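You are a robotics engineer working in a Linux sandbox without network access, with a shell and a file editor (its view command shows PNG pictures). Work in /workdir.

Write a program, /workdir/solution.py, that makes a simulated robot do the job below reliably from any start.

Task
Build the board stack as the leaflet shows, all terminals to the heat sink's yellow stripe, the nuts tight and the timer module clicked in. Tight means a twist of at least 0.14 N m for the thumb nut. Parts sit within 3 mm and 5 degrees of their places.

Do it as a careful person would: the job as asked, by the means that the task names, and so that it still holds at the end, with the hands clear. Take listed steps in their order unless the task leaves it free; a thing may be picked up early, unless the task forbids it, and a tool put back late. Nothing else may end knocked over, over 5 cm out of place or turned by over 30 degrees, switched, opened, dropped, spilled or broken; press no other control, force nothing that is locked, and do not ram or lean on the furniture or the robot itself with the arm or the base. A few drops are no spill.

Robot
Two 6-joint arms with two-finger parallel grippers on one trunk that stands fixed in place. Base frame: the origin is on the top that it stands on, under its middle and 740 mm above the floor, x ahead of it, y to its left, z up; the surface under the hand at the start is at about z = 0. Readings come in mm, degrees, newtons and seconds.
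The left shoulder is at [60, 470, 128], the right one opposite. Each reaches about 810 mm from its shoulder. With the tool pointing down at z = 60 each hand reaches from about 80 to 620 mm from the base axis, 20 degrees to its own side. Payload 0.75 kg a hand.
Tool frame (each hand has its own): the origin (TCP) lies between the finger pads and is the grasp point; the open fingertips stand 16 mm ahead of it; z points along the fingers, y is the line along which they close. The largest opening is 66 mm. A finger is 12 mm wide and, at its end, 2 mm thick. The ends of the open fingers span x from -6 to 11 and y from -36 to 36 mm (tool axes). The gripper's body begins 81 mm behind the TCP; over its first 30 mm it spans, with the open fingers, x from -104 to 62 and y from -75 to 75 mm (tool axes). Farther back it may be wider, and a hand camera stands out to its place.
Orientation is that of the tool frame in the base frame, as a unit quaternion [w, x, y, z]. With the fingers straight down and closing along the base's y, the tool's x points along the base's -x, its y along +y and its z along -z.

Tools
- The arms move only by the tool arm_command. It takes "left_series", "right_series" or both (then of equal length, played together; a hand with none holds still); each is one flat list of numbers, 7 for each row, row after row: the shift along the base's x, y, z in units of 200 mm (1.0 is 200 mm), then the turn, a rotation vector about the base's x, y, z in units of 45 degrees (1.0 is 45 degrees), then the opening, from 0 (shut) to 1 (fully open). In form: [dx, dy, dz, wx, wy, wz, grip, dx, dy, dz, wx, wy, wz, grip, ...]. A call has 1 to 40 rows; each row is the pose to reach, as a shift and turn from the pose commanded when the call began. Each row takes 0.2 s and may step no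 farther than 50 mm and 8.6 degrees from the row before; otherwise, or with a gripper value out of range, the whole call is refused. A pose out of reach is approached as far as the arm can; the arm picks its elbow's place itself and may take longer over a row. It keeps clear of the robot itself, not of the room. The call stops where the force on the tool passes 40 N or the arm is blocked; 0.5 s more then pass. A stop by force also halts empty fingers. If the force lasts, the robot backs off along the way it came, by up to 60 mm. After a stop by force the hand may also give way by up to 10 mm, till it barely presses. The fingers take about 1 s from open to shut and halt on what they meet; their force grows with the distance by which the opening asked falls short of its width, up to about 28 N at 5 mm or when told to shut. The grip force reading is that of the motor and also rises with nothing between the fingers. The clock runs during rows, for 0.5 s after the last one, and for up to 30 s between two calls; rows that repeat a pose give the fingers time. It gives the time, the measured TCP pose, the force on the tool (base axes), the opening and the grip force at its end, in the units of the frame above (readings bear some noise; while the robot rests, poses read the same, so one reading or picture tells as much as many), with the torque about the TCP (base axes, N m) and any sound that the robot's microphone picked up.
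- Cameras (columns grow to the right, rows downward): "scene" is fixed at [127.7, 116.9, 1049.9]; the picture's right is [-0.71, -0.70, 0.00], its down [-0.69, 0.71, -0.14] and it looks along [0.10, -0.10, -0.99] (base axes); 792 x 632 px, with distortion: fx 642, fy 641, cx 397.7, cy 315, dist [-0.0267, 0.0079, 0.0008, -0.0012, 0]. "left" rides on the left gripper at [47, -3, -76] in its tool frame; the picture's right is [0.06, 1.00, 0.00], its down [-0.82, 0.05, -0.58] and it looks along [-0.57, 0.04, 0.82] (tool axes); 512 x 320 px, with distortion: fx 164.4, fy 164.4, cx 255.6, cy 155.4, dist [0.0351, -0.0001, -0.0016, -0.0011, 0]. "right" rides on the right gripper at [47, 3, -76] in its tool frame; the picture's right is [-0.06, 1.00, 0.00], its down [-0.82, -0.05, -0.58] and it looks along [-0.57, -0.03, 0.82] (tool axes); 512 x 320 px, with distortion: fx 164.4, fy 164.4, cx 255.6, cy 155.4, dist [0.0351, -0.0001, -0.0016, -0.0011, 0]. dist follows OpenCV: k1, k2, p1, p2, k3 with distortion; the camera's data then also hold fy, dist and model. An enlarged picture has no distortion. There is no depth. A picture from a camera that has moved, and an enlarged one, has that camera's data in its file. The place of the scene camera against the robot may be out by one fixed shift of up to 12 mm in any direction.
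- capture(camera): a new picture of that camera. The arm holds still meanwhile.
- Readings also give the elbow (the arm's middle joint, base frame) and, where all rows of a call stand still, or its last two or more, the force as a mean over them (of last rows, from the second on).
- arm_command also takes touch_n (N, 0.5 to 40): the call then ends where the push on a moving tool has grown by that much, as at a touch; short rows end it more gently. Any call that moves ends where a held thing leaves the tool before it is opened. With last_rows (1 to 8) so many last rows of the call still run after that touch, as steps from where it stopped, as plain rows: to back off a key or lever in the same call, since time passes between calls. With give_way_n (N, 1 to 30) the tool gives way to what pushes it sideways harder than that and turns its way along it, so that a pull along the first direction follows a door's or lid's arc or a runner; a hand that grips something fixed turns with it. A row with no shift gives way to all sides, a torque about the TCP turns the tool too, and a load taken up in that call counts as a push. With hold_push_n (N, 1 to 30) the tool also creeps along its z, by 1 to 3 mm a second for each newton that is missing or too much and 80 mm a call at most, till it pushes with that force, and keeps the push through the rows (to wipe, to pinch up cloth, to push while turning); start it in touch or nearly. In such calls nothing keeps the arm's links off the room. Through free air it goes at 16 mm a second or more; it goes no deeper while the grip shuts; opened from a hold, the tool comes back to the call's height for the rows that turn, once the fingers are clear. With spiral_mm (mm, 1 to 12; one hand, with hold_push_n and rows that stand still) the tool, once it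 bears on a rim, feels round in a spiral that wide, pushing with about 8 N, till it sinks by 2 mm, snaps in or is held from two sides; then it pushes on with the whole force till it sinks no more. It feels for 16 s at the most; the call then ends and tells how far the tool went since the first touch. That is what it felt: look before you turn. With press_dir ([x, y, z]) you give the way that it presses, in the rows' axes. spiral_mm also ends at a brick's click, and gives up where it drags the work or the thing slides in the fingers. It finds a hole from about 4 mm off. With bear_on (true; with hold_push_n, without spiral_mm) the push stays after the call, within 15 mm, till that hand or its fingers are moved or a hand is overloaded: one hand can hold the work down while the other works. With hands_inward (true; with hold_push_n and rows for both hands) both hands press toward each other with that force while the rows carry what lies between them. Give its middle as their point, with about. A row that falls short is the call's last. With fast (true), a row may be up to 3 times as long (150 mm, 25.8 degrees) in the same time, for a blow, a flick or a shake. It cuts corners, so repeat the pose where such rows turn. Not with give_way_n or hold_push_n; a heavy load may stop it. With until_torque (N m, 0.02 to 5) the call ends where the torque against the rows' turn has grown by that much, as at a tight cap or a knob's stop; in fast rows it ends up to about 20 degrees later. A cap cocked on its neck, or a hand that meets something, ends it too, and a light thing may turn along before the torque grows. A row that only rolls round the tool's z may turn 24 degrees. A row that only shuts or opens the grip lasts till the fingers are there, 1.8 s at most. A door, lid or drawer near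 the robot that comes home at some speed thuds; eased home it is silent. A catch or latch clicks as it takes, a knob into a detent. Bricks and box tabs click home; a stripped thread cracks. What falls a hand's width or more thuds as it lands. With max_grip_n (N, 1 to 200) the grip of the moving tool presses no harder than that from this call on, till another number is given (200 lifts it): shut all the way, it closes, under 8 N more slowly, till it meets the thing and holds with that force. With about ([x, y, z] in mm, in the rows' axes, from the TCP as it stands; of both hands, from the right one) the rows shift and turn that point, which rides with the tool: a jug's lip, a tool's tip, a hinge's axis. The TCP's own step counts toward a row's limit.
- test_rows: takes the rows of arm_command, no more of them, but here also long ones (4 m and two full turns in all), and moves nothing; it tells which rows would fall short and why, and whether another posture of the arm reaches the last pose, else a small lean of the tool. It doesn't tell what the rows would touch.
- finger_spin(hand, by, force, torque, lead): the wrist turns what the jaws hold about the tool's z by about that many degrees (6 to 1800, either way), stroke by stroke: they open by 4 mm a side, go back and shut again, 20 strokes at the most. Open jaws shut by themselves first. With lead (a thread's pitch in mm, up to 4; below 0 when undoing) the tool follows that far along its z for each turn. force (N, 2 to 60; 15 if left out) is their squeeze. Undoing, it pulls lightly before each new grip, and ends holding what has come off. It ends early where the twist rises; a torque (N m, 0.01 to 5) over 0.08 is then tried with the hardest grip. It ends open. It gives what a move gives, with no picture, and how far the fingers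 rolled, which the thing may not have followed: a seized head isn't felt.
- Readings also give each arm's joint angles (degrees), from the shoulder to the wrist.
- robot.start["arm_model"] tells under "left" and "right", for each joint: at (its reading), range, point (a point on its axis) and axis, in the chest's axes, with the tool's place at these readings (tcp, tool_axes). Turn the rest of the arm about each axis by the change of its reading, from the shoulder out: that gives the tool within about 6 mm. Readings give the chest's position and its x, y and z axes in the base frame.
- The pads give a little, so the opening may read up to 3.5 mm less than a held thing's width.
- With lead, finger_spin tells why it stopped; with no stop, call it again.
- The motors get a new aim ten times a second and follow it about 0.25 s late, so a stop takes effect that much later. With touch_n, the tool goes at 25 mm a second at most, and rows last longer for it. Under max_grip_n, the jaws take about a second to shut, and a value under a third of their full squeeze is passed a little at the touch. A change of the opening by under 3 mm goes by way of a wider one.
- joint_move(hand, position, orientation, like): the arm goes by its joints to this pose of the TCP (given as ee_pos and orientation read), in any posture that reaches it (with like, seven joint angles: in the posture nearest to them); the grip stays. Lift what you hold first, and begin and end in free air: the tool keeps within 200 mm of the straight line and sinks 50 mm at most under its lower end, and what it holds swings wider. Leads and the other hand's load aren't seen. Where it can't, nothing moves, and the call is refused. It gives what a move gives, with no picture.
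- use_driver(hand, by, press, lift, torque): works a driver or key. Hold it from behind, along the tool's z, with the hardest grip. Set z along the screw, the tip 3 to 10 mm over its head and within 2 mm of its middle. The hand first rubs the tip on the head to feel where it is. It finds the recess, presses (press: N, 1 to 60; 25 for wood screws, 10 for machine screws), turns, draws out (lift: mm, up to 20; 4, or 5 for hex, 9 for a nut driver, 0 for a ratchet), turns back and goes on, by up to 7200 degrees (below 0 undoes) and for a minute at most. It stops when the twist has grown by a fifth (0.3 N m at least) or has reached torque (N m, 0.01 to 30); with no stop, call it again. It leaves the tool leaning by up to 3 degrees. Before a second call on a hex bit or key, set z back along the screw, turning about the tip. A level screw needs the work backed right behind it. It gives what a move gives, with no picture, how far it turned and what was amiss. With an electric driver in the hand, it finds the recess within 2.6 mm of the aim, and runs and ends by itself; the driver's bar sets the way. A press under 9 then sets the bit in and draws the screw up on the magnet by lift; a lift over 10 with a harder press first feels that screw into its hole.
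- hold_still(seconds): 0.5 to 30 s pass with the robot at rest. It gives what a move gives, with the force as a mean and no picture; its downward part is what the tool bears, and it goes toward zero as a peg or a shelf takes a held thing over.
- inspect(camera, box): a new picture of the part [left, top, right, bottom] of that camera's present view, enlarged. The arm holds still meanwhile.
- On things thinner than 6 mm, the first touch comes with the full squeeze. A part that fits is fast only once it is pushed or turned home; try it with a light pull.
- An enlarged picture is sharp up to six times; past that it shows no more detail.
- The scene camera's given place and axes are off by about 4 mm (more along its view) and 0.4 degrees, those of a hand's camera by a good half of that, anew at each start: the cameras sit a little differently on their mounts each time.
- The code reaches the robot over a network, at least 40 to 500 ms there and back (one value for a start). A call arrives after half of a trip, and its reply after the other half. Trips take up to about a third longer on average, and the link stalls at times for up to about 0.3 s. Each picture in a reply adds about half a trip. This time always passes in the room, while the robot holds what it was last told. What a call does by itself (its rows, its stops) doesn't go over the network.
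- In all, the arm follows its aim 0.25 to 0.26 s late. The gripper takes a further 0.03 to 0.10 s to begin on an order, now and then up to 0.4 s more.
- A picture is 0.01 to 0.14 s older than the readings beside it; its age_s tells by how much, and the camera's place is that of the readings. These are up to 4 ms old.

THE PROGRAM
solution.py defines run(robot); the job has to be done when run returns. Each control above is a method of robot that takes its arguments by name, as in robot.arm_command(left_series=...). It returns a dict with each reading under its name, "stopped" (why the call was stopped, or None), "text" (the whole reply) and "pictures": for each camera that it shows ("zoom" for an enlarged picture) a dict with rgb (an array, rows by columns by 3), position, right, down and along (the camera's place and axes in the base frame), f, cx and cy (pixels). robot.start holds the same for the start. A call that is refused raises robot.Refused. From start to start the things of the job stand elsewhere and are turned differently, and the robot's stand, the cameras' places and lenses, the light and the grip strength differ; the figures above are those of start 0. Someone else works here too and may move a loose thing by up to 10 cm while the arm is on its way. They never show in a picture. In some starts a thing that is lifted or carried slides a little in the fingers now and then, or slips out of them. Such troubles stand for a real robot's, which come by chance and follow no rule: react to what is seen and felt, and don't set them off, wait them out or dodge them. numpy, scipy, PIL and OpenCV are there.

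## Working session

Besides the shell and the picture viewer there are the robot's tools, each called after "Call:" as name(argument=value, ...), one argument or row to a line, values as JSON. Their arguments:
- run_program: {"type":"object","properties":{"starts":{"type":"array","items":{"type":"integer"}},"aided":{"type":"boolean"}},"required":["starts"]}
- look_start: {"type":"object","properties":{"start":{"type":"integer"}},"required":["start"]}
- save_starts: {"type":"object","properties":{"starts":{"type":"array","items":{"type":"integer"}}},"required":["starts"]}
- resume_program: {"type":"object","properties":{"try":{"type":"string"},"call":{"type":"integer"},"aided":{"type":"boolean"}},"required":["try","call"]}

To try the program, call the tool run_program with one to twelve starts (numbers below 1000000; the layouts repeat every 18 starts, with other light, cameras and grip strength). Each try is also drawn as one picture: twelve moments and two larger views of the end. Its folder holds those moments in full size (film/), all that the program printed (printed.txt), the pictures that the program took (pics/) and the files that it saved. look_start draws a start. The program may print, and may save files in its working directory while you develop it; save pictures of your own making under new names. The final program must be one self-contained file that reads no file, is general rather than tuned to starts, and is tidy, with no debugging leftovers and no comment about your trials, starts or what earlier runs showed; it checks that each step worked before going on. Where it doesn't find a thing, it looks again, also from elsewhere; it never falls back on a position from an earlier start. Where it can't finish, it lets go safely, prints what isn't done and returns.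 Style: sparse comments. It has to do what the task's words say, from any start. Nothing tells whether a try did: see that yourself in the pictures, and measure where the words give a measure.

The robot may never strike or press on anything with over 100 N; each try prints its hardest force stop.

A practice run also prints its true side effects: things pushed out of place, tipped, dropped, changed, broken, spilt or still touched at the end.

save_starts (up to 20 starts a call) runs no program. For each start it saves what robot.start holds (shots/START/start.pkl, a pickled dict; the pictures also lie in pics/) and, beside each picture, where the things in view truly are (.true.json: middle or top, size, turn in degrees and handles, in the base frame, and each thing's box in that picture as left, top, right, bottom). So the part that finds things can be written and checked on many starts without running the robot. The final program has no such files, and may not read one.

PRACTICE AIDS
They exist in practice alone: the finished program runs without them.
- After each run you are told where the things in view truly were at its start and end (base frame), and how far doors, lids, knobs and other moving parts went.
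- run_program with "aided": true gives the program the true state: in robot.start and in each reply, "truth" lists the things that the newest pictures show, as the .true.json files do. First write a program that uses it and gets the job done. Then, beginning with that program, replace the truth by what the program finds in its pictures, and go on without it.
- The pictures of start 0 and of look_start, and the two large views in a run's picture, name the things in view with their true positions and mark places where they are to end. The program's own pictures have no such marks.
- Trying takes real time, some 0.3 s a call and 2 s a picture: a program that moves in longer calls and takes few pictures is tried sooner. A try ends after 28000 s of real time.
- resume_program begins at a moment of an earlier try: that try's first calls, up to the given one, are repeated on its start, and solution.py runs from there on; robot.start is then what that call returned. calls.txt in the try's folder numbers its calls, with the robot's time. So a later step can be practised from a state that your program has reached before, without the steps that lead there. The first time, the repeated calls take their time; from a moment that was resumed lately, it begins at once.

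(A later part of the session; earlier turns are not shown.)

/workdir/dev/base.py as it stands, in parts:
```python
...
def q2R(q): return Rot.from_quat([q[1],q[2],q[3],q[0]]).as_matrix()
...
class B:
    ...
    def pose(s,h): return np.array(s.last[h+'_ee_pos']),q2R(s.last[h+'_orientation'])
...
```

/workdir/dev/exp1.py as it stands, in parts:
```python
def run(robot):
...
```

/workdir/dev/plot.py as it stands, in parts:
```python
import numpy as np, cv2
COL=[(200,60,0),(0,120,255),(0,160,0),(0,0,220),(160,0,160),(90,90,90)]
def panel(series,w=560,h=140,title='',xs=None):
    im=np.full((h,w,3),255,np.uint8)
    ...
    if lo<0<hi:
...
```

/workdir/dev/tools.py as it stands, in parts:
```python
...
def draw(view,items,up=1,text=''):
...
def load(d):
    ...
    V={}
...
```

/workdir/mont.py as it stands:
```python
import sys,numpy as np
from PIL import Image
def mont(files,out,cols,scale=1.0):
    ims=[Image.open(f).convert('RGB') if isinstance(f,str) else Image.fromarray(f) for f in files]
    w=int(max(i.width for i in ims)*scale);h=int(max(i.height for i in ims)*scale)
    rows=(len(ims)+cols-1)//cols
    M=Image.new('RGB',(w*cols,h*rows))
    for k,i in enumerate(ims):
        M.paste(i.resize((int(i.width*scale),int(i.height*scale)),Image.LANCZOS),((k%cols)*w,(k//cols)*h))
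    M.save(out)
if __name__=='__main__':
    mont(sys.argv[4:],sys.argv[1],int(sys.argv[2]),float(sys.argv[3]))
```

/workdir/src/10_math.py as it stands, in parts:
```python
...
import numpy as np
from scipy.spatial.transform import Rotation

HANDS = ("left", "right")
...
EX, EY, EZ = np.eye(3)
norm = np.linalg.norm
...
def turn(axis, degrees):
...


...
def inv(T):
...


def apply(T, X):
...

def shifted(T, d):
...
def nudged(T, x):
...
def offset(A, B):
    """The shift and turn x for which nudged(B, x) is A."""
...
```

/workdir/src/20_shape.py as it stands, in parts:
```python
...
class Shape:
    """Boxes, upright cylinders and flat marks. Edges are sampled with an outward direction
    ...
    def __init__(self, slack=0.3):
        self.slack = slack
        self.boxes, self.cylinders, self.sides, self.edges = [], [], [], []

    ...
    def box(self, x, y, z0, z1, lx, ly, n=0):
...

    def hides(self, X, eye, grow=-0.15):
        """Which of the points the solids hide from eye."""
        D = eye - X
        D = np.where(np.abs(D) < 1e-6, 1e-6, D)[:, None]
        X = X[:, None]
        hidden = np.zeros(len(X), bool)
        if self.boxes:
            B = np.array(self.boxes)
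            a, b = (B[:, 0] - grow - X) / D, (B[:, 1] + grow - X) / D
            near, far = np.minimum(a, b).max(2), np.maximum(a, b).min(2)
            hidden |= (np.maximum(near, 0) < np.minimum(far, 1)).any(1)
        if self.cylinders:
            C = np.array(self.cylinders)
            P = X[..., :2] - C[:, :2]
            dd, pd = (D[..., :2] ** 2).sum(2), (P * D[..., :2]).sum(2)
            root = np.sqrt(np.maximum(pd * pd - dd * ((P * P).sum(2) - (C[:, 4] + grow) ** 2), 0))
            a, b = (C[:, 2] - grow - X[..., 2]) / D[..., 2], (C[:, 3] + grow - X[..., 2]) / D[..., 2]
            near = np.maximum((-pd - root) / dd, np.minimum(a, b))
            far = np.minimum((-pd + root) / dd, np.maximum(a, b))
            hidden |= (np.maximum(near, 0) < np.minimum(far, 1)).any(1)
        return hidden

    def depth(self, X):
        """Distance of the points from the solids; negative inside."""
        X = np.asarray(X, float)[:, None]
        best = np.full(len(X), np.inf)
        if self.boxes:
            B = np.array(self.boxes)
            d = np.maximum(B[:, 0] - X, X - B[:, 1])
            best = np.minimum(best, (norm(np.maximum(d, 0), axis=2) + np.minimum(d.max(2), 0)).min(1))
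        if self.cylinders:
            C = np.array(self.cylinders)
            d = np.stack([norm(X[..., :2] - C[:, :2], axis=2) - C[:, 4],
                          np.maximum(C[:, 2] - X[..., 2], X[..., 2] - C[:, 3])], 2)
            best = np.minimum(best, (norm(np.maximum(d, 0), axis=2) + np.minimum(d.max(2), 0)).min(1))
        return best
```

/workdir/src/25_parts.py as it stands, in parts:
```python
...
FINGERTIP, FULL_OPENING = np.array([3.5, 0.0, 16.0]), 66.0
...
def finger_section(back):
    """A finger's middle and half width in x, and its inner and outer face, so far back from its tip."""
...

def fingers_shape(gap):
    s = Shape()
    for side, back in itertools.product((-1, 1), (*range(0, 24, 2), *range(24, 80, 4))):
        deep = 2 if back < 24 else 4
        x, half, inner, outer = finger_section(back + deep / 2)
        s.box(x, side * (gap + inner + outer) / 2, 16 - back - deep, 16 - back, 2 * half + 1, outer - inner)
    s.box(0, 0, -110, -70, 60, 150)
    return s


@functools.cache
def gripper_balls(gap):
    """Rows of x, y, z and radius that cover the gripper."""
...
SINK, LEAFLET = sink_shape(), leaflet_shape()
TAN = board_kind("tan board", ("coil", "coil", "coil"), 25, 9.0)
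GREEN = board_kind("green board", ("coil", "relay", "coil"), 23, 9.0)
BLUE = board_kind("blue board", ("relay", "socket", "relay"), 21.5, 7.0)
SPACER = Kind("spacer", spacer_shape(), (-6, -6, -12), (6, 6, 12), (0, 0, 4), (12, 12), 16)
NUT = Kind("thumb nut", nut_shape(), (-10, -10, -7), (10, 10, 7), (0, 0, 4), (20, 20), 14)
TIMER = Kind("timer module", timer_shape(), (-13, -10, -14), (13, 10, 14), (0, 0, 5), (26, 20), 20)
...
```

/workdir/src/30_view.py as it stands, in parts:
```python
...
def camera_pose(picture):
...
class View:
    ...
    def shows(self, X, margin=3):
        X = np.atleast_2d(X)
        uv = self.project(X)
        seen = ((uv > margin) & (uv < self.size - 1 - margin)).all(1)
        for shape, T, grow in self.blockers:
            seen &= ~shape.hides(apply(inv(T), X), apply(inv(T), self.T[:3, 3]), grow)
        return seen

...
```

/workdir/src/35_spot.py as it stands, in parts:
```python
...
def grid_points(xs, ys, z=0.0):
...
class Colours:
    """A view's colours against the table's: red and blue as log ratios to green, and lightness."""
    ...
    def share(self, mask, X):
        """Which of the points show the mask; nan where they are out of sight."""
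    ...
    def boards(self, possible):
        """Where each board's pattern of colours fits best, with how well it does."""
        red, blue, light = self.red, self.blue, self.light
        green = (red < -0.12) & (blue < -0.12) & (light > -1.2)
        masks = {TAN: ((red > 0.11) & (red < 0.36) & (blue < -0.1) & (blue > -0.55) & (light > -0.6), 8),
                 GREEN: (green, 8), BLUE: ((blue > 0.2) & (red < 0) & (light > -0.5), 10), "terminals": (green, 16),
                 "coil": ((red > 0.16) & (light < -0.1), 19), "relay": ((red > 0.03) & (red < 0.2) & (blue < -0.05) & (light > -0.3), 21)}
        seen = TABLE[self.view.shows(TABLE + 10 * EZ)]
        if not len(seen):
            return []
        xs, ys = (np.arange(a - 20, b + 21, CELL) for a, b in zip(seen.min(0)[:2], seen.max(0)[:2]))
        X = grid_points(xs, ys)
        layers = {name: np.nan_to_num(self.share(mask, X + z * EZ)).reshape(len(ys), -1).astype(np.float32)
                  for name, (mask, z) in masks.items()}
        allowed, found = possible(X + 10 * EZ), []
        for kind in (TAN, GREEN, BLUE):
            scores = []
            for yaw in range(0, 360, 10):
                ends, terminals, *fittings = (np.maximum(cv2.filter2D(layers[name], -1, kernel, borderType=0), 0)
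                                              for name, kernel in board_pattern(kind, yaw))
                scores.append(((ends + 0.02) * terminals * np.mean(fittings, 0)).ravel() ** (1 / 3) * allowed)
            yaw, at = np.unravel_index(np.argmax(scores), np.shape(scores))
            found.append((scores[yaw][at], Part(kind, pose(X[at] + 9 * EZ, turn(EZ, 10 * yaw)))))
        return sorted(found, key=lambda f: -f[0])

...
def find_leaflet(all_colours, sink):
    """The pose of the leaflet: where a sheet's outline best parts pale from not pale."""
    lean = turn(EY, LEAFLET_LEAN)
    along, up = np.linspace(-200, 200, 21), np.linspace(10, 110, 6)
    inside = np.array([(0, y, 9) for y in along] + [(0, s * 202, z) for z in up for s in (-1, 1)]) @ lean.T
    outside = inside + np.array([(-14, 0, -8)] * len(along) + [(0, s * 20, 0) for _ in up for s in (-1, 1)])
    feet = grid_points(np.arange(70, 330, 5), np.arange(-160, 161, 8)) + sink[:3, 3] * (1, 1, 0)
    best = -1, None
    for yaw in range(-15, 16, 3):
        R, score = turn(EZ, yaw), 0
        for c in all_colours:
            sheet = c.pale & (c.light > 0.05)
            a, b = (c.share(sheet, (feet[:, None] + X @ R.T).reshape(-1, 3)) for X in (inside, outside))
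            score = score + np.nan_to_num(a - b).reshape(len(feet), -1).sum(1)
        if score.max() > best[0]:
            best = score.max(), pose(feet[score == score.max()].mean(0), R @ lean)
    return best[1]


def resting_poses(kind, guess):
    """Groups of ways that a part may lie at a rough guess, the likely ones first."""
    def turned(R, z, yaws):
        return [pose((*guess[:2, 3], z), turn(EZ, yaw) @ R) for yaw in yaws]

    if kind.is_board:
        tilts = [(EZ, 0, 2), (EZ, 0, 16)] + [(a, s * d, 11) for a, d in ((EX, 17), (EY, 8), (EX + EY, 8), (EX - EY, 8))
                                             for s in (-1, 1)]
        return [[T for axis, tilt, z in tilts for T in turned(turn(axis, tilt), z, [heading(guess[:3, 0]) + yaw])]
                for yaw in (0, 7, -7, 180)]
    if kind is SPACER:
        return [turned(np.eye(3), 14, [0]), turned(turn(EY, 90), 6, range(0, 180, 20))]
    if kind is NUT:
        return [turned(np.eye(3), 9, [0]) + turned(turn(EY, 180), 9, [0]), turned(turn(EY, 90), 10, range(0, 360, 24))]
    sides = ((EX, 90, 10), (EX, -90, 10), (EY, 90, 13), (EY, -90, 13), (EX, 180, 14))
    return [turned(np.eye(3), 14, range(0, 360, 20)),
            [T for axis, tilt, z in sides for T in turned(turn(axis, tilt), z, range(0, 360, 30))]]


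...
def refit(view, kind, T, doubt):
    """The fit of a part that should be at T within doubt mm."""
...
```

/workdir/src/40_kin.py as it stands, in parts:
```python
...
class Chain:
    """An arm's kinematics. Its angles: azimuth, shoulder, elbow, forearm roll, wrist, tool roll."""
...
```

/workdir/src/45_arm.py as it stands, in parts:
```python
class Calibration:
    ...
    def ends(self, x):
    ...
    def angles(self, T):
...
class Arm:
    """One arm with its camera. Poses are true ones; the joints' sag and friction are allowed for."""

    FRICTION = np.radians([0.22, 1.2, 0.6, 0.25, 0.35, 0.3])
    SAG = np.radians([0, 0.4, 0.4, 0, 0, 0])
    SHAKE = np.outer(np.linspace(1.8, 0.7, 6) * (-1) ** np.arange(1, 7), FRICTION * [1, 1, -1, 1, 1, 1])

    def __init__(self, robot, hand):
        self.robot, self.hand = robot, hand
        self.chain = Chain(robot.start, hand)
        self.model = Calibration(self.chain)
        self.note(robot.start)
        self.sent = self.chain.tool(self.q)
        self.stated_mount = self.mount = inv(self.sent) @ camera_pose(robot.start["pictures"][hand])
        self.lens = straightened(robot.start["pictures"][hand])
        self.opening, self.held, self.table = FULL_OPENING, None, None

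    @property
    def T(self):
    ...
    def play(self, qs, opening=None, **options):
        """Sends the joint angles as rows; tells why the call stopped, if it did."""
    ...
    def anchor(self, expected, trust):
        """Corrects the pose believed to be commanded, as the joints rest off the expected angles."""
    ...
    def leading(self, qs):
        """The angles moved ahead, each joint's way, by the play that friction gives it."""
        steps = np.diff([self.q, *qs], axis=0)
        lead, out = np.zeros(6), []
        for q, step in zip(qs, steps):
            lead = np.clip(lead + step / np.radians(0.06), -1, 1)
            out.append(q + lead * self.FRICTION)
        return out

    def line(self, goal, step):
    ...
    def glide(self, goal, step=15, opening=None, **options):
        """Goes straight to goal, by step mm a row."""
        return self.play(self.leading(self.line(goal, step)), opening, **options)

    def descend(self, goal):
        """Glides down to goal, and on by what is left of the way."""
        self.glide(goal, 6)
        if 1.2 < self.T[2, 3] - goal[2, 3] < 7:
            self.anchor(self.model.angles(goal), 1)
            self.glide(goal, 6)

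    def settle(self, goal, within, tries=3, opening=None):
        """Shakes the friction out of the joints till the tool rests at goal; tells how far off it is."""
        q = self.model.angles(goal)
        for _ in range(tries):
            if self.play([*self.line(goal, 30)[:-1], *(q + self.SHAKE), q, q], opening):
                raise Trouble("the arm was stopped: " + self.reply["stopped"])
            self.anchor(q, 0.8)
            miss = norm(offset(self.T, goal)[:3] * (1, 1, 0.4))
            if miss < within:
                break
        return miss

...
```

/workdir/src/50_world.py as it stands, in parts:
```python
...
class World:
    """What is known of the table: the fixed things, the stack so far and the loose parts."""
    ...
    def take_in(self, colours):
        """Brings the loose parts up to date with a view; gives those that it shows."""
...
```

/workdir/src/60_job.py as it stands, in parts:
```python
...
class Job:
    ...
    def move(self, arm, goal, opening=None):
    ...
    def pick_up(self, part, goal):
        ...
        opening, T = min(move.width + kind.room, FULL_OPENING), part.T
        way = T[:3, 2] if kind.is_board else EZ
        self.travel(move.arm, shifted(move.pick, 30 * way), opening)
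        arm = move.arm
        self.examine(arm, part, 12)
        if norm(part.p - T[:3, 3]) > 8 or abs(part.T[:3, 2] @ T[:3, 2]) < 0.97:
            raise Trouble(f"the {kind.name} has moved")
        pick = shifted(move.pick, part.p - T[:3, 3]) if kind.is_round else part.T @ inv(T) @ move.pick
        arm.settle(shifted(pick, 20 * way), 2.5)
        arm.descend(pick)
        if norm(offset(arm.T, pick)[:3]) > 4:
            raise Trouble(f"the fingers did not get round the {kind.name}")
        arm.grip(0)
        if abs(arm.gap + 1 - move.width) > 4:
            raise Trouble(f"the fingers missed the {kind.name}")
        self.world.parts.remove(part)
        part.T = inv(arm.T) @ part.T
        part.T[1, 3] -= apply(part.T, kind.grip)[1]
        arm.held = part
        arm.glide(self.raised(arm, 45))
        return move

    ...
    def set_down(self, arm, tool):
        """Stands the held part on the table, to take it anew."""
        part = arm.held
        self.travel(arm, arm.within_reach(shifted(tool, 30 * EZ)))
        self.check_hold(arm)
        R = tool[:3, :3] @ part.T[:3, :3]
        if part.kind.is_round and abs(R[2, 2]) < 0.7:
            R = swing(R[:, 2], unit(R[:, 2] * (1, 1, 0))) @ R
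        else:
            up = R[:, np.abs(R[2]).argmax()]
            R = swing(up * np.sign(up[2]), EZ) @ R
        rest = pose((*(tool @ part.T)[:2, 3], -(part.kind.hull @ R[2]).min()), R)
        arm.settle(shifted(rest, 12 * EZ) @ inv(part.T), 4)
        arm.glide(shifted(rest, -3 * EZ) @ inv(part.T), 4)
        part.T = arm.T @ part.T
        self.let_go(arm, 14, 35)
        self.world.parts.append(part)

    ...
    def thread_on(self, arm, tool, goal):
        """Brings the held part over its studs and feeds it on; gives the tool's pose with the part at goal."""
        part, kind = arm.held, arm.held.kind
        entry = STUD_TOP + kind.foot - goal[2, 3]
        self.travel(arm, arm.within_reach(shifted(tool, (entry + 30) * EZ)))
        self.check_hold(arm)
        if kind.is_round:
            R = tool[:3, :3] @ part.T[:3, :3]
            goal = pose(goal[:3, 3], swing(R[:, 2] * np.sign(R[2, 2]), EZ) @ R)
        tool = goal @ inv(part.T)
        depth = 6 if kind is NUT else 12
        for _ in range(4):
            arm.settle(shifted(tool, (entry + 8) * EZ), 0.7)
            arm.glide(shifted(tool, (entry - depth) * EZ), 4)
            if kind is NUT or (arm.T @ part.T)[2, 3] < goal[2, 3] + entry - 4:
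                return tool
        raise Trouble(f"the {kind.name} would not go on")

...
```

```bash
cd /workdir; cat > tmp/fr.py <<'E'
import sys; sys.path.insert(0,'/workdir/dev')
from tools import *
from base import q2R
def data(d,h):
    LOG,V,st=pickle.load(open(d+'/log.pkl','rb'));r=LOG[0][2];K=Chain(r,h);rd=lambda r:pose(r[h+'_ee_pos'],q2R(r[h+'_orientation']))
    S=rd(r);M=inv(S)@camera_pose(r['pictures'][h]);out=[];q0=K.angles(S)
    for i,(n,k,r) in enumerate(LOG):
        if n=='arm_command' and h+'_series' in k:
            rows=np.reshape(k[h+'_series'],(-1,7))[:,:6]*([200]*3+[np.pi/4]*3);Q=np.array([K.angles(nudged(S,x)) for x in [0*rows[0],*rows]]);S=nudged(S,rows[-1]);q=K.angles(rd(r));late=q*np.nan
            if r['stopped']: break
            if i+1<len(LOG):
                n2,k2,r2=LOG[i+1]
                if n2=='inspect' and k2['camera']==h: late=K.angles(camera_pose(r2['pictures']['zoom'])@inv(M))
                elif n2=='hold_still' or (n2=='arm_command' and (h+'_series' not in k2 or len(k2[h+'_series'])==7)): late=K.angles(rd(r2))
            if len(rows)>1:
                shake=np.allclose(rows[-1],rows[-2]);out.append((np.degrees(Q[-1]-q),np.degrees(late-q),0*q if shake else np.sign(Q[-1]-Q[-2])*(abs(q-q0)>0.01)/(abs(q-q0)>0.01),np.degrees(q),k.get('fast',False)))
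            q0=q
    return out
if __name__=='__main__':
  for d in sorted(sum([glob.glob(f'/workdir/runs/{a}*') for a in sys.argv[1:]],[])):
    for h in HANDS:
        D=data(d,h)
        if len(D)<12: continue
        E,Lt,S,Q,F=map(np.array,zip(*D));print(d[-11:],h,len(D),'late rms',np.sqrt(np.nanmean(Lt**2,0)))
        for j in range(6):
            print(j,*[f'{s:+d}{"f" if f else " "}: {np.median(E[m,j]):5.2f}({np.std(E[m,j]):.2f},n{m.sum()})' for s,f in((-1,1),(-1,0),(0,0),(1,0),(1,1)) for m in[(S[:,j]==s)&(F==f)] if m.any()])
E
python3 tmp/fr.py 009 2>/dev/null
cat > tmp/prof.py <<'E'
import sys; sys.path.insert(0,'/workdir/dev')
from tools import *
import cProfile,pstats,time
LOG,V,st=load('009_start1');W=World(st['sink'],[(60,470,128),(60,-470,128)]);W.leaflet=st['leaflet']
def f():
    v=V[34];v.blockers+=[(SINK,W.sink,.5)];c=Colours(v,v.m['table']);sh=W.take_in(c);T=[x for x in st['fits'] if x[0]==34][0][2];refit(v,TAN,T,3)
f();t=time.process_time();t1=time.time();cProfile.run('f()','/tmp/p');print(time.process_time()-t,time.time()-t1);pstats.Stats('/tmp/p').sort_stats('cumtime').print_stats(14)
E
python3 tmp/prof.py | cut -c1-130 | grep -v '^$'
```

```text
/009_start1 left 25 late rms [0.05 0.11 0.13 0.1  0.14 0.18]
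0 -1f: -0.11(0.20,n7) +0 :  0.10(0.06,n4) +1 :  0.15(0.00,n1) +1f:  0.10(0.36,n4)
1 -1f: -0.47(0.31,n6) -1 : -0.53(0.18,n4) +0 :  0.64(0.18,n4) +1 :  1.67(0.11,n4) +1f:  1.39(0.74,n6)
2 -1f: -1.13(0.42,n6) -1 : -1.22(0.23,n4) +0 : -0.62(0.21,n4) +1 : -0.56(0.18,n4) +1f:  0.52(1.01,n6)
3 -1f: -0.18(0.26,n7) -1 :  0.01(0.05,n3) +0 :  0.04(0.10,n4) +1 :  0.00(0.12,n2) +1f:  0.41(0.44,n5)
4 -1f: -0.46(0.88,n7) -1 :  0.01(0.12,n4) +0 : -0.05(0.13,n4) +1 :  0.40(0.27,n4) +1f:  0.19(0.22,n5)
5 -1f: -0.18(0.37,n6) +0 : -0.11(0.20,n4) +1 : -0.06(0.20,n4) +1f:  0.08(0.41,n6)
2.5485795840000005 1.9634459018707275
Tue Dec 22 13:50:02 2026    /tmp/p
         31078 function calls in 1.962 seconds
   Ordered by: cumulative time
   List reduced from 239 to 14 due to restriction <14>
   ncalls  tottime  percall  cumtime  percall filename:lineno(function)
        1    0.000    0.000    1.962    1.962 {built-in method builtins.exec}
        1    0.000    0.000    1.961    1.961 <string>:1(<module>)
        1    0.000    0.000    1.961    1.961 /workdir/tmp/prof.py:5(f)
        1    0.000    0.000    1.800    1.800 /workdir/src/50_world.py:26(take_in)
       41    0.009    0.000    1.630    0.040 /workdir/src/30_view.py:45(shows)
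      160    0.698    0.004    1.618    0.010 /workdir/src/20_shape.py:58(hides)
        1    0.000    0.000    1.130    1.130 /workdir/src/35_spot.py:130(parts)
        1    0.007    0.007    1.123    1.123 /workdir/src/35_spot.py:105(boards)
     1531    0.929    0.001    0.929    0.001 {method 'reduce' of 'numpy.ufunc' objects}
        7    0.001    0.000    0.906    0.129 /workdir/src/35_spot.py:85(share)
      164    0.000    0.000    0.412    0.003 {method 'max' of 'numpy.ndarray' objects}
      165    0.000    0.000    0.409    0.002 {method 'min' of 'numpy.ndarray' objects}
```

```bash
cd /workdir; python3 - <<'E'
p='/workdir/src/20_shape.py';s=open(p).read()
a=s.index('    def hides(')
s=s[:a]+'''    def hides(self, X, eye, grow=-0.15):
        """Which of the points the solids hide from eye."""
        D = eye - X
        X, D = X.T[:, None], np.where(np.abs(D) < 1e-6, 1e-6, D).T[:, None]
        hidden = np.zeros(X.shape[2], bool)
        if self.boxes:
            low, high = np.array(self.boxes).transpose(1, 2, 0)[..., None]
            a, b = (low - grow - X) / D, (high + grow - X) / D
            hidden |= crosses(np.minimum(a, b).max(0), np.maximum(a, b).min(0)).any(0)
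        if self.cylinders:
            x, y, z0, z1, r = np.array(self.cylinders).T[..., None]
            x, y = X[0] - x, X[1] - y
            dd, pd = D[0] ** 2 + D[1] ** 2, x * D[0] + y * D[1]
            root = np.sqrt(np.maximum(pd * pd - dd * (x * x + y * y - (r + grow) ** 2), 0))
            a, b = (z0 - grow - X[2]) / D[2], (z1 + grow - X[2]) / D[2]
            hidden |= crosses(np.maximum((-pd - root) / dd, np.minimum(a, b)),
                              np.minimum((-pd + root) / dd, np.maximum(a, b))).any(0)
        for planes in self.wedges:
            rate = planes[:, :3] @ D[:, 0] + 1e-9
            t = (grow - planes[:, 3:] - planes[:, :3] @ X[:, 0]) / rate
            hidden |= crosses(np.where(rate < 0, t, 0).max(0), np.where(rate > 0, t, 1).min(0))
        return hidden

    def depth(self, X):
        """Distance of the points from the boxes and cylinders; negative inside."""
        X = np.asarray(X, float).T[:, None]
        outside = []
        if self.boxes:
            low, high = np.array(self.boxes).transpose(1, 2, 0)[..., None]
            outside.append(np.maximum(low - X, X - high))
        if self.cylinders:
            x, y, z0, z1, r = np.array(self.cylinders).T[..., None]
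            outside.append(np.array([np.hypot(X[0] - x, X[1] - y) - r, np.maximum(z0 - X[2], X[2] - z1)]))
        depths = [(norm(np.maximum(d, 0), axis=0) + np.minimum(d.max(0), 0)).min(0) for d in outside]
        return np.min([np.full(X.shape[2], 1e6), *depths], 0)


def crosses(enter, leave):
    return np.maximum(enter, 0) < np.minimum(leave, 1)


'''
s=s.replace("self.boxes, self.cylinders, self.sides, self.edges = [], [], [], []","self.boxes, self.cylinders, self.wedges, self.sides, self.edges = [], [], [], [], []")
s=s.replace("X, D = X.T[:, None], np.where(np.abs(D) < 1e-6, 1e-6, D).T[:, None]","X, D = X.T.copy()[:, None], np.where(np.abs(D) < 1e-6, 1e-6, D).T.copy()[:, None]").replace("float).T[:, None]","float).T.copy()[:, None]")
open(p,'w').write(s)
p='/workdir/src/25_parts.py';s=open(p).read()
a=s.index('def fingers_shape');b=s.index('@functools.cache\ndef gripper_balls')
s=s[:a]+'''def fingers_shape(gap):
    s = Shape()
    sections = [(16 - back, *finger_section(back)) for back in (0, 55, 80)]
    for side in (-1, 1):
        corners = [(x + dx, side * (gap / 2 + y), z) for z, x, half, *faces in sections for dx in (-half, half) for y in faces]
        s.wedges.append(np.unique(ConvexHull(corners).equations.round(4), axis=0))
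    s.box(0, 0, -110, -70, 60, 150)
    return s


'''+s[b:];open(p,'w').write(s)
p='/workdir/src/10_math.py';s=open(p).read().replace("from scipy.spatial.transform","from scipy.spatial import ConvexHull\nfrom scipy.spatial.transform");open(p,'w').write(s)
p='/workdir/src/30_view.py';s=open(p).read()
s=s.replace("seen &= ~shape.hides(apply(inv(T), X), ","seen[seen] = ~shape.hides(apply(inv(T), X[seen]), ");open(p,'w').write(s)
p='/workdir/src/35_spot.py';s=open(p).read()
s=s.replace('''            scores = []
''','''            if min(layers[kind].sum(), layers["terminals"].sum()) < 12:
                continue
            scores = []
''')
a=s.index("    feet = grid_points(np.arange(70");b=s.index("def resting_poses")
s=s[:a]+'''    sheets = [c.pale & (c.light > 0.05) for c in all_colours]

    def best(middle, reach, step, yaws):
        feet = middle + grid_points(*[np.arange(-reach, reach + 1, step)] * 2)
        scores = np.zeros((len(yaws), len(feet)))
        for (i, yaw), (c, sheet) in itertools.product(enumerate(yaws), zip(all_colours, sheets)):
            a, b = (c.share(sheet, (feet[:, None] + X @ turn(EZ, yaw).T).reshape(-1, 3)) for X in (inside, outside))
            scores[i] += np.nan_to_num(a - b).reshape(len(feet), -1).sum(1)
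        i, k = np.nonzero(scores >= scores.max() - 1)
        return feet[k].mean(0), yaws[i].mean()

    foot, yaw = best(sink[:3, 3] + 200 * EX, 130, 13, np.arange(-15, 16, 5))
    foot, yaw = best(foot, 12, 4, yaw + np.arange(-4, 5, 2))
    return pose(foot, turn(EZ, yaw) @ lean)


'''+s[b:];open(p,'w').write(s)

p='/workdir/src/45_arm.py';s=open(p).read()
s=s.replace("SAG = np.radians([0, 0.4, 0.4, 0, 0, 0])","SAG = np.radians([0, -0.5, 0.5, 0, 0, 0])")
s=s.replace("        self.opening, self.held, self.table = FULL_OPENING, None, None\n","        self.opening, self.held, self.table = FULL_OPENING, None, None\n        self.slack = 0.75 * self.FRICTION\n")
s=s.replace("out.append(q + lead * self.FRICTION)","out.append(q + lead * self.slack)")
s=s.replace('''        return self.play(self.leading(self.line(goal, step)), opening, **options)''','''        qs = self.leading(self.line(goal, step))
        return self.play([*qs, qs[-1]], opening, **options)''')
a=s.index('    def descend');b=s.index('    def settle')
s=s[:a]+'''    def come_down(self, goal, within, height=10, tries=4):
        """Arrives at goal from straight above, and learns the joints' play from where it ends."""
        q = self.model.angles(goal)
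        for _ in range(tries):
            self.settle(shifted(goal, height * EZ), 1.5 + within)
            way = np.sign(q - self.q) * (np.abs(q - self.q) > np.radians(0.25))
            self.glide(goal, 6)
            miss = offset(self.T, goal)
            self.slack = np.clip(self.slack - 0.3 * way * (self.q - q), 0.2 * self.FRICTION, 1.4 * self.FRICTION)
            self.anchor(q, 0.5)
            if norm(miss[:2]) < within:
                break

'''+s[b:];open(p,'w').write(s)
p='/workdir/src/60_job.py';s=open(p).read()
s=s.replace('''        arm.settle(shifted(pick, 20 * way), 2.5)
        arm.descend(pick)
''','''        arm.come_down(shifted(pick, 7 * way), 0.8 if kind is NUT else 1.6, 12)
        arm.glide(pick, 6)
''').replace("if abs(arm.gap + 1 - move.width) > 4:","if not -4.5 < arm.gap - move.width < (12 if kind.is_board else 2.5):")
s=s.replace("arm.settle(shifted(tool, (entry + 8) * EZ), 0.7)","arm.come_down(shifted(tool, (entry + 3) * EZ), 0.9)")
s=s.replace("arm.settle(shifted(rest, 12 * EZ) @ inv(part.T), 4)","arm.come_down(shifted(rest, 5 * EZ) @ inv(part.T), 4)")
open(p,'w').write(s)
E
python3 tmp/prof.py | cut -c1-130 | grep -v '^$' | head -12;./build.sh dev/hooks.py dev/exp1.py
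```

```text
0.5190388749999999 0.40994954109191895
Tue Dec 22 13:50:41 2026    /tmp/p
         30631 function calls in 0.408 seconds
   Ordered by: cumulative time
   List reduced from 240 to 14 due to restriction <14>
   ncalls  tottime  percall  cumtime  percall filename:lineno(function)
        1    0.000    0.000    0.408    0.408 {built-in method builtins.exec}
        1    0.000    0.000    0.408    0.408 <string>:1(<module>)
        1    0.000    0.000    0.408    0.408 /workdir/tmp/prof.py:5(f)
        1    0.000    0.000    0.288    0.288 /workdir/src/50_world.py:26(take_in)
        1    0.001    0.001    0.280    0.280 /workdir/src/35_spot.py:132(parts)
        1    0.008    0.008    0.270    0.270 /workdir/src/35_spot.py:105(boards)
```

Call:
run_program(
  starts=[1],
  aided=true,
)

```text
start 1: the program ran to its end; ended at 281 s after 197 calls; force stops 0; side effects: none; picture: runs/010_start1/film.png
truly, at the start (base frame, mm): stacking board middle [345.0, 257.0, 21.0], turned -178.0 degrees; stacking board middle [76.0, 220.0, 17.0], turned -79.0 degrees; stacking board middle [205.0, 266.0, 23.0], turned -74.0 degrees; spacer middle [385.0, 94.0, 12.0], turned 170.0 degrees; spacer middle [375.0, -271.0, 12.0], turned -124.0 degrees; spacer middle [300.0, -172.0, 18.0], turned -144.0 degrees; spacer middle [84.0, -272.0, 12.0], turned 125.0 degrees; spacer middle [386.0, -20.0, 12.0], turned -61.0 degrees; spacer middle [348.0, -115.0, 12.0], turned 159.0 degrees; spacer middle [80.0, -20.0, 12.0], turned -71.0 degrees; spacer middle [420.0, -209.0, 12.0], turned -56.0 degrees; thumb nut middle [115.0, -223.0, 7.0], turned 24.0 degrees; thumb nut middle [340.0, -41.0, 7.0], turned -38.0 degrees; thumb nut middle [399.0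, -152.0, 7.0], turned 44.0 degrees; thumb nut middle [384.0, -90.0, 7.0], turned 118.0 degrees; timer module middle [141.0, 34.0, 14.0], turned -162.0 degrees
truly, at the end (base frame, mm): stacking board middle [258.0, 41.0, 41.0], turned -90.0 degrees; stacking board middle [76.0, 220.0, 17.0], turned -79.0 degrees; stacking board middle [205.0, 266.0, 23.0], turned -74.0 degrees; spacer middle [237.0, 104.0, 46.0], turned 154.0 degrees; spacer middle [375.0, -271.0, 12.0], turned -124.0 degrees; spacer middle [300.0, -172.0, 18.0], turned -144.0 degrees; spacer middle [84.0, -272.0, 12.0], turned 125.0 degrees; spacer middle [386.0, -20.0, 12.0], turned -61.0 degrees; spacer middle [236.0, 103.0, 71.0], turned -162.0 degrees; spacer middle [281.0, 104.0, 46.0], turned -38.0 degrees; spacer middle [238.0, 104.0, 91.0], turned -4.0 degrees; thumb nut middle [115.0, -223.0, 7.0], turned 24.0 degrees; thumb nut middle [340.0, -41.0, 7.0], turned -38.0 degrees; thumb nut middle [399.0, -152.0, 7.0], turned 44.0 degrees; thumb nut middle [384.0, -90.0, 7.0], turned 118.0 degrees; timer module middle [141.0, 34.0, 14.0], turned -162.0 degrees
Trouble('the spacer is not in its place')
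```

```bash
cd /workdir; tail -n +23 runs/010*/say.txt | cut -c1-180 | head -70
```

```text
  39.4 c30 STEP 0 tan board (0, 0, 31.5)
  39.4 c30   plan tan board [348. 260.   9.] left 0.89  leans 0 0 [252.  38.  52.]
  43.5 c31   move left [350. 261. 104.] [-0.69  2.14 -2.41  0.49  0.01  0.06]
  43.5 c32   fit_part tan board 0.89 143 [339.2 253.   12.8] yaw -178.3 tilt 14.6 TRUTH stacking board [345.0, 257.0, 21.0] yaw -178.0 tilt 15
  43.5 c32   plan tan board [339. 253.  13.] left 0.68  leans 14 0 [252.  38.  52.]
  45.8 c33   move left [341. 241.  61.] [-1.48  0.51 -1.23  0.31  0.05 -0.28]
  45.8 c34   refit tan board 0.97 177 [-0.12  1.44  0.58  0.46 -0.1  -0.19] TRUTH stacking board [345.0, 257.0, 21.0] yaw -178.0 tilt 15
  48.5 c35   settle [-0.4  -0.2   0.02  0.18  0.19 -0.14] elbow 95
  49.8 c36   glide [-0.61  1.51 -1.96  0.38  0.1  -0.12] F [0.8, -1.4, 2.0] gap 65.90
  52.0 c37   settle [ 0.39  0.78 -4.66  0.41  0.36 -0.37] elbow 95
  53.2 c38   glide [ 0.65 -1.66  3.47 -0.18 -0.07  0.12] F [0.9, -0.5, 3.4] gap 65.90
  55.4 c39   settle [-2.9  -0.19 -1.41  0.06  0.29 -0.03] elbow 96
  56.6 c40   glide [ 1.14  0.72  2.87 -0.29 -0.42  0.17] F [0.3, -1.6, 2.5] gap 65.90
  57.9 c41   glide [-1.33  0.7  -0.88 -0.32 -0.29  0.24] F [0.8, -1.3, 2.4] gap 65.90
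  59.4 c42   grip 0.00 -> 51.30 33.00
  61.0 c43   glide [ 0.86  0.28  0.84 -0.02 -0.11  0.37] F [0.0, 0.4, -4.7] gap 51.30
  64.0 c44   move left [252.  38. 145.] [ 1.13 -2.05 -3.87  2.77 -0.35  0.25]
  64.0 c45   refit tan board 0.84 131 [ 0.32 -0.14  0.36 -0.34  0.18  0.12] TRUTH stacking board [260.0, 40.0, 131.0] yaw -90.0 tilt 3
  66.4 c46   settle [ 2.08 -0.35 -1.89  1.85 -0.21  0.32] elbow 63
  67.6 c47   glide [ 0.26 -0.76 -1.79  0.06 -0.19  0.43] F [3.3, -7.9, 0.8] gap 51.30
  69.2 c48   glide [-1.28  1.05 -0.78  0.22  0.   -0.22] F [1.3, -3.5, 2.2] gap 51.30
  71.2 c49   glide [-1.5   0.96  4.1  -0.47 -0.4  -0.05] F [2.7, -3.1, 13.1] gap 51.30
  72.7 c50   grip 63.30 -> 62.80 0.20
  74.3 c51   glide [-1.46 -0.43 -0.57  0.05  0.03 -0.03] F [0.3, 0.4, -3.0] gap 63.10
  74.3 c52   refit tan board 0.96 185 [-0.81  1.44  2.06 -0.01 -0.09 -0.14] TRUTH stacking board [257.0, 42.0, 41.0] yaw -90.0 tilt 0
  74.3 c53 sink 0.97 231 off [ 0.11  0.22  0.36 -0.51 -0.32 -0.16] res [ 0.2  -0.59 -0.44  0.33  0.15  0.12]
  74.3 c53 DONE 0 tan board
  74.3 c53 STEP 1 spacer (-63, 22, 43.5)
  74.3 c53   plan spacer [268. 221.  14.] left 0.05  leans 0 0 [274. 101.  58.]
  76.5 c54   move left [268. 224.  84.] [-2.41 -0.54  8.23 -0.36 -0.29 -0.18]
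  76.5 c55   fit_part spacer NONE [268.4 221.1  14. ] yaw 0.0 tilt 0.0 TRUTH stacking board [205.0, 266.0, 23.0] yaw -74.0 tilt 0
  78.4 c56   move left [266. 224. 164.] [ 0.23 -0.74  8.67 -0.54 -0.51 -0.05]
  78.4 c57 TROUBLE the spacer was not where it was expected
  79.8 c58   grip 66.00 -> 66.10 0.10
  81.2 c59   glide [ 1.5  -0.22  4.77 -0.2  -0.14  0.14] F [-1.0, -0.4, -3.2] gap 66.10
  81.2 c59   plan spacer [156.  38.  14.] left 0.34  leans 0 0 [276. 100.  58.]
  83.6 c60   move left [158.  39.  84.] [-0.05  3.59 -4.09  0.59  1.06  0.02]
  83.6 c61   fit_part spacer NONE [155.5  38.   14. ] yaw 0.0 tilt 0.0 TRUTH timer module [141.0, 34.0, 14.0] yaw -162.0 tilt 0
  85.5 c62   move left [158.  43. 164.] [ 1.   -3.56 -2.61  0.42  0.33  0.09]
  85.5 c63 TROUBLE the spacer was not where it was expected
  86.6 c64   grip 66.00 -> 66.10 0.00
  88.0 c65   glide [-0.51 -1.06  0.06  0.22  0.51  0.17] F [-0.8, -0.3, -3.7] gap 66.10
  88.0 c65   plan spacer [238. 207.  14.] left 0.49  leans 0 0 [275. 101.  58.]
  89.9 c66   move left [238. 209.  84.] [-0.8   0.03  5.75 -0.05 -0.33 -0.03]
  89.9 c67   fit_part spacer NONE [237.8 206.9  14. ] yaw 0.0 tilt 0.0 TRUTH stacking board [205.0, 266.0, 23.0] yaw -74.0 tilt 0
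  91.8 c68   move left [238. 210. 164.] [ 0.21 -1.17  2.87 -0.64 -0.3  -0.19]
  91.8 c69 TROUBLE the spacer was not where it was expected
  93.2 c70   grip 66.00 -> 66.10 0.00
  94.6 c71   glide [ 0.73  0.06  4.28 -0.15 -0.17 -0.02] F [0.0, -0.1, -3.3] gap 66.10
  94.6 c71   plan spacer [ 75. -25.  14.] left 2.19  leans 20 20 [280. 101.  57.]
  97.2 c72   move left [ 91. -25.  81.] [-1.72  2.92 -6.5   1.21  0.94 -0.05]
  97.2 c73   fit_part spacer 0.59 32 [ 74.  -26.   16.7] yaw -2.2 tilt 0.0 TRUTH spacer [80.0, -20.0, 12.0] yaw -71.0 tilt 0
  97.2 c73   plan spacer [ 74. -26.  17.] left 1.81  leans 19 20 [280. 101.  57.]
  99.1 c74   move left [ 80. -26.  60.] [ 0.12  2.82 -5.04  0.79  0.51  0.34]
  99.1 c75   refit spacer 1.00 76 [ 0.58  0.28 -1.42 -0.89 -3.15 -0.  ] TRUTH spacer [80.0, -20.0, 12.0] yaw -71.0 tilt 0
 101.5 c76   settle [ 0.24  0.46  0.96 -0.05  0.19  0.21] elbow 65
 102.9 c77   glide [ 0.78 -0.17 -4.63  0.45  0.23 -0.29] F [0.3, -1.7, 2.3] gap 28.00
 103.9 c78   glide [-1.6   1.18 -2.84  0.29  0.36  0.16] F [1.6, -7.7, -0.7] gap 28.00
 104.9 c79   grip 0.00 -> 10.80 32.80
 106.5 c80   glide [ 0.85  0.57 -2.53  0.35 -0.02  0.04] F [-0.1, 1.0, -3.1] gap 10.80
 108.7 c81   move left [280. 101. 148.] [-0.22 -1.91  1.89  0.28  0.05  0.2 ]
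 108.7 c82   refit spacer 0.73 56 [ 0.3   0.33 -1.06  1.04 -1.01  0.04] TRUTH spacer [282.0, 102.0, 137.0] yaw -38.0 tilt 1
 113.3 c84   settle [-0.24  0.76 -0.72 -0.17  0.05  0.02] elbow 77
 114.5 c85   glide [ 0.46  0.48 -3.03  0.25  0.33  0.11] F [2.0, -0.5, 2.4] gap 10.80
 115.9 c86   glide [0.25 0.28 0.45 0.41 0.17 0.14] F [1.4, 0.0, 2.0] gap 10.80
 118.0 c87   glide [-0.56  0.27  6.62 -0.68  0.08  0.23] F [3.0, 1.6, 18.3] gap 10.80
 119.0 c88   grip 22.80 -> 22.40 0.00
 120.5 c89   glide [ 1.6  -0.58 -0.54  0.37  0.42 -0.31] F [0.2, -0.6, -3.4] gap 22.40
 120.5 c90   refit spacer 0.60 26 [-1.3  -0.04  0.87  0.19 -0.46  0.14] TRUTH spacer [279.0, 104.0, 46.0] yaw -38.0 tilt 0
 120.5 c91 sink 0.82 189 off [-0.72 -0.2   0.27 -0.27 -0.02 -0.09] res [ 0.18 -0.22 -0.03  0.17  0.02  0.06]
```

```bash
cd /workdir; cat > dev/show.py <<'E'
import sys; sys.path.insert(0,'/workdir/dev')
from tools import *
KINDS = {k.name: k for k in (TAN, GREEN, BLUE, SPACER, NUT, TIMER)}
ims=[];scale=float(sys.argv[1]);cols=int(sys.argv[2])
for a in sys.argv[3:]:
    if '_' in a: LOG,V,st=load(a);continue
    k=int(a.rstrip('r'));F=[f for f in st['fits'] if f[0]==k];F=[max(F,key=lambda f:f[3])] if F and a[-1]!='r' else []
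    if k in V: ims.append(draw(V[k],[(KINDS[f[1]].shape,f[2]) for f in F],1,f'{k} '+' '.join(f'{f[3]:.2f}' for f in F)))
    else: ims.append(list(LOG[k][2]['pictures'].values())[0]['rgb'])
mont(ims,'/workdir/tmp/a.png',cols,scale)
E
grep -E 'fit|TROUB|sink' runs/010*/say.txt | tail -n 26 | cut -c1-150; python3 dev/show.py 0.8 3 010_start1 45 52 53 73 82 90
```

```text
  85.5 c63 TROUBLE the spacer was not where it was expected
  89.9 c67   fit_part spacer NONE [237.8 206.9  14. ] yaw 0.0 tilt 0.0 TRUTH stacking board [205.0, 266.0, 23.0] yaw -74.0 tilt 0
  91.8 c69 TROUBLE the spacer was not where it was expected
  97.2 c73   fit_part spacer 0.59 32 [ 74.  -26.   16.7] yaw -2.2 tilt 0.0 TRUTH spacer [80.0, -20.0, 12.0] yaw -71.0 tilt 0
  99.1 c75   refit spacer 1.00 76 [ 0.58  0.28 -1.42 -0.89 -3.15 -0.  ] TRUTH spacer [80.0, -20.0, 12.0] yaw -71.0 tilt 0
 108.7 c82   refit spacer 0.73 56 [ 0.3   0.33 -1.06  1.04 -1.01  0.04] TRUTH spacer [282.0, 102.0, 137.0] yaw -38.0 tilt 1
 120.5 c90   refit spacer 0.60 26 [-1.3  -0.04  0.87  0.19 -0.46  0.14] TRUTH spacer [279.0, 104.0, 46.0] yaw -38.0 tilt 0
 120.5 c91 sink 0.82 189 off [-0.72 -0.2   0.27 -0.27 -0.02 -0.09] res [ 0.18 -0.22 -0.03  0.17  0.02  0.06]
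 122.6 c93   fit_part spacer 0.76 65 [378.6  88.6  16.1] yaw 0.0 tilt 0.7 TRUTH spacer [385.0, 94.0, 12.0] yaw 170.0 tilt 0
 124.2 c95   refit spacer 0.98 82 [-1.03  0.04 -1.17 -0.04 -0.09 -0.  ] TRUTH spacer [385.0, 94.0, 12.0] yaw 170.0 tilt 0
 133.8 c102   refit spacer 0.81 51 [ 0.16  0.17 -1.19  0.39  0.04 -0.  ] TRUTH spacer [237.0, 101.0, 133.0] yaw 156.0 tilt 1
 145.9 c110   refit spacer 0.79 59 [-0.95  0.14  5.58  0.02  0.75  0.  ] TRUTH spacer [236.0, 104.0, 46.0] yaw 155.0 tilt 0
 145.9 c110 TROUBLE the spacer is not in its place
 151.4 c114   fit_part spacer 0.74 62 [381.1 -26.4  16.1] yaw -0.1 tilt 0.7 TRUTH spacer [386.0, -20.0, 12.0] yaw -61.0 tilt 0
 153.2 c116   refit spacer 0.92 77 [ 0.24 -0.19 -0.57 -0.17 -0.19 -0.  ] TRUTH spacer [386.0, -20.0, 12.0] yaw -61.0 tilt 0
 158.0 c119 TROUBLE the fingers did not get round the spacer
 165.8 c124   fit_part spacer 0.81 69 [ 340.8 -120.5   14.1] yaw 0.1 tilt 0.9 TRUTH spacer [348.0, -115.0, 12.0] yaw 159.0 tilt 0
 167.6 c126   refit spacer 0.88 75 [ 0.42  0.24 -0.72  0.33 -0.39 -0.  ] TRUTH spacer [348.0, -115.0, 12.0] yaw 159.0 tilt 0
 177.6 c133   refit spacer 0.82 60 [-0.03 -0.26 -0.77 -0.33  0.07  0.  ] TRUTH spacer [239.0, 105.0, 129.0] yaw -171.0 tilt 2
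 232.1 c165   refit spacer 0.39 29 [-0.81 -1.1   1.27  1.89 -0.6  -0.  ] TRUTH spacer [236.0, 103.0, 46.0] yaw 155.0 tilt 0
 232.1 c165 TROUBLE the spacer is not in its place
 237.3 c169   fit_part spacer 0.81 70 [ 413.5 -214.4   13.9] yaw -0.0 tilt 0.8 TRUTH spacer [420.0, -209.0, 12.0] yaw -56.0 tilt 0
 239.1 c171   refit spacer 0.84 72 [ 0.56  0.22 -0.52  0.14 -0.42 -0.  ] TRUTH spacer [420.0, -209.0, 12.0] yaw -56.0 tilt 0
 253.3 c180   refit spacer 0.77 56 [ 0.02  0.25 -0.97  0.17  0.33 -0.  ] TRUTH spacer [240.0, 105.0, 125.0] yaw -11.0 tilt 2
 277.9 c195   refit spacer 0.35 26 [ 0.62 -0.21  0.2   2.4  -1.28  0.  ] TRUTH spacer [237.0, 104.0, 46.0] yaw 154.0 tilt 1
 277.9 c195 TROUBLE the spacer is not in its place
```

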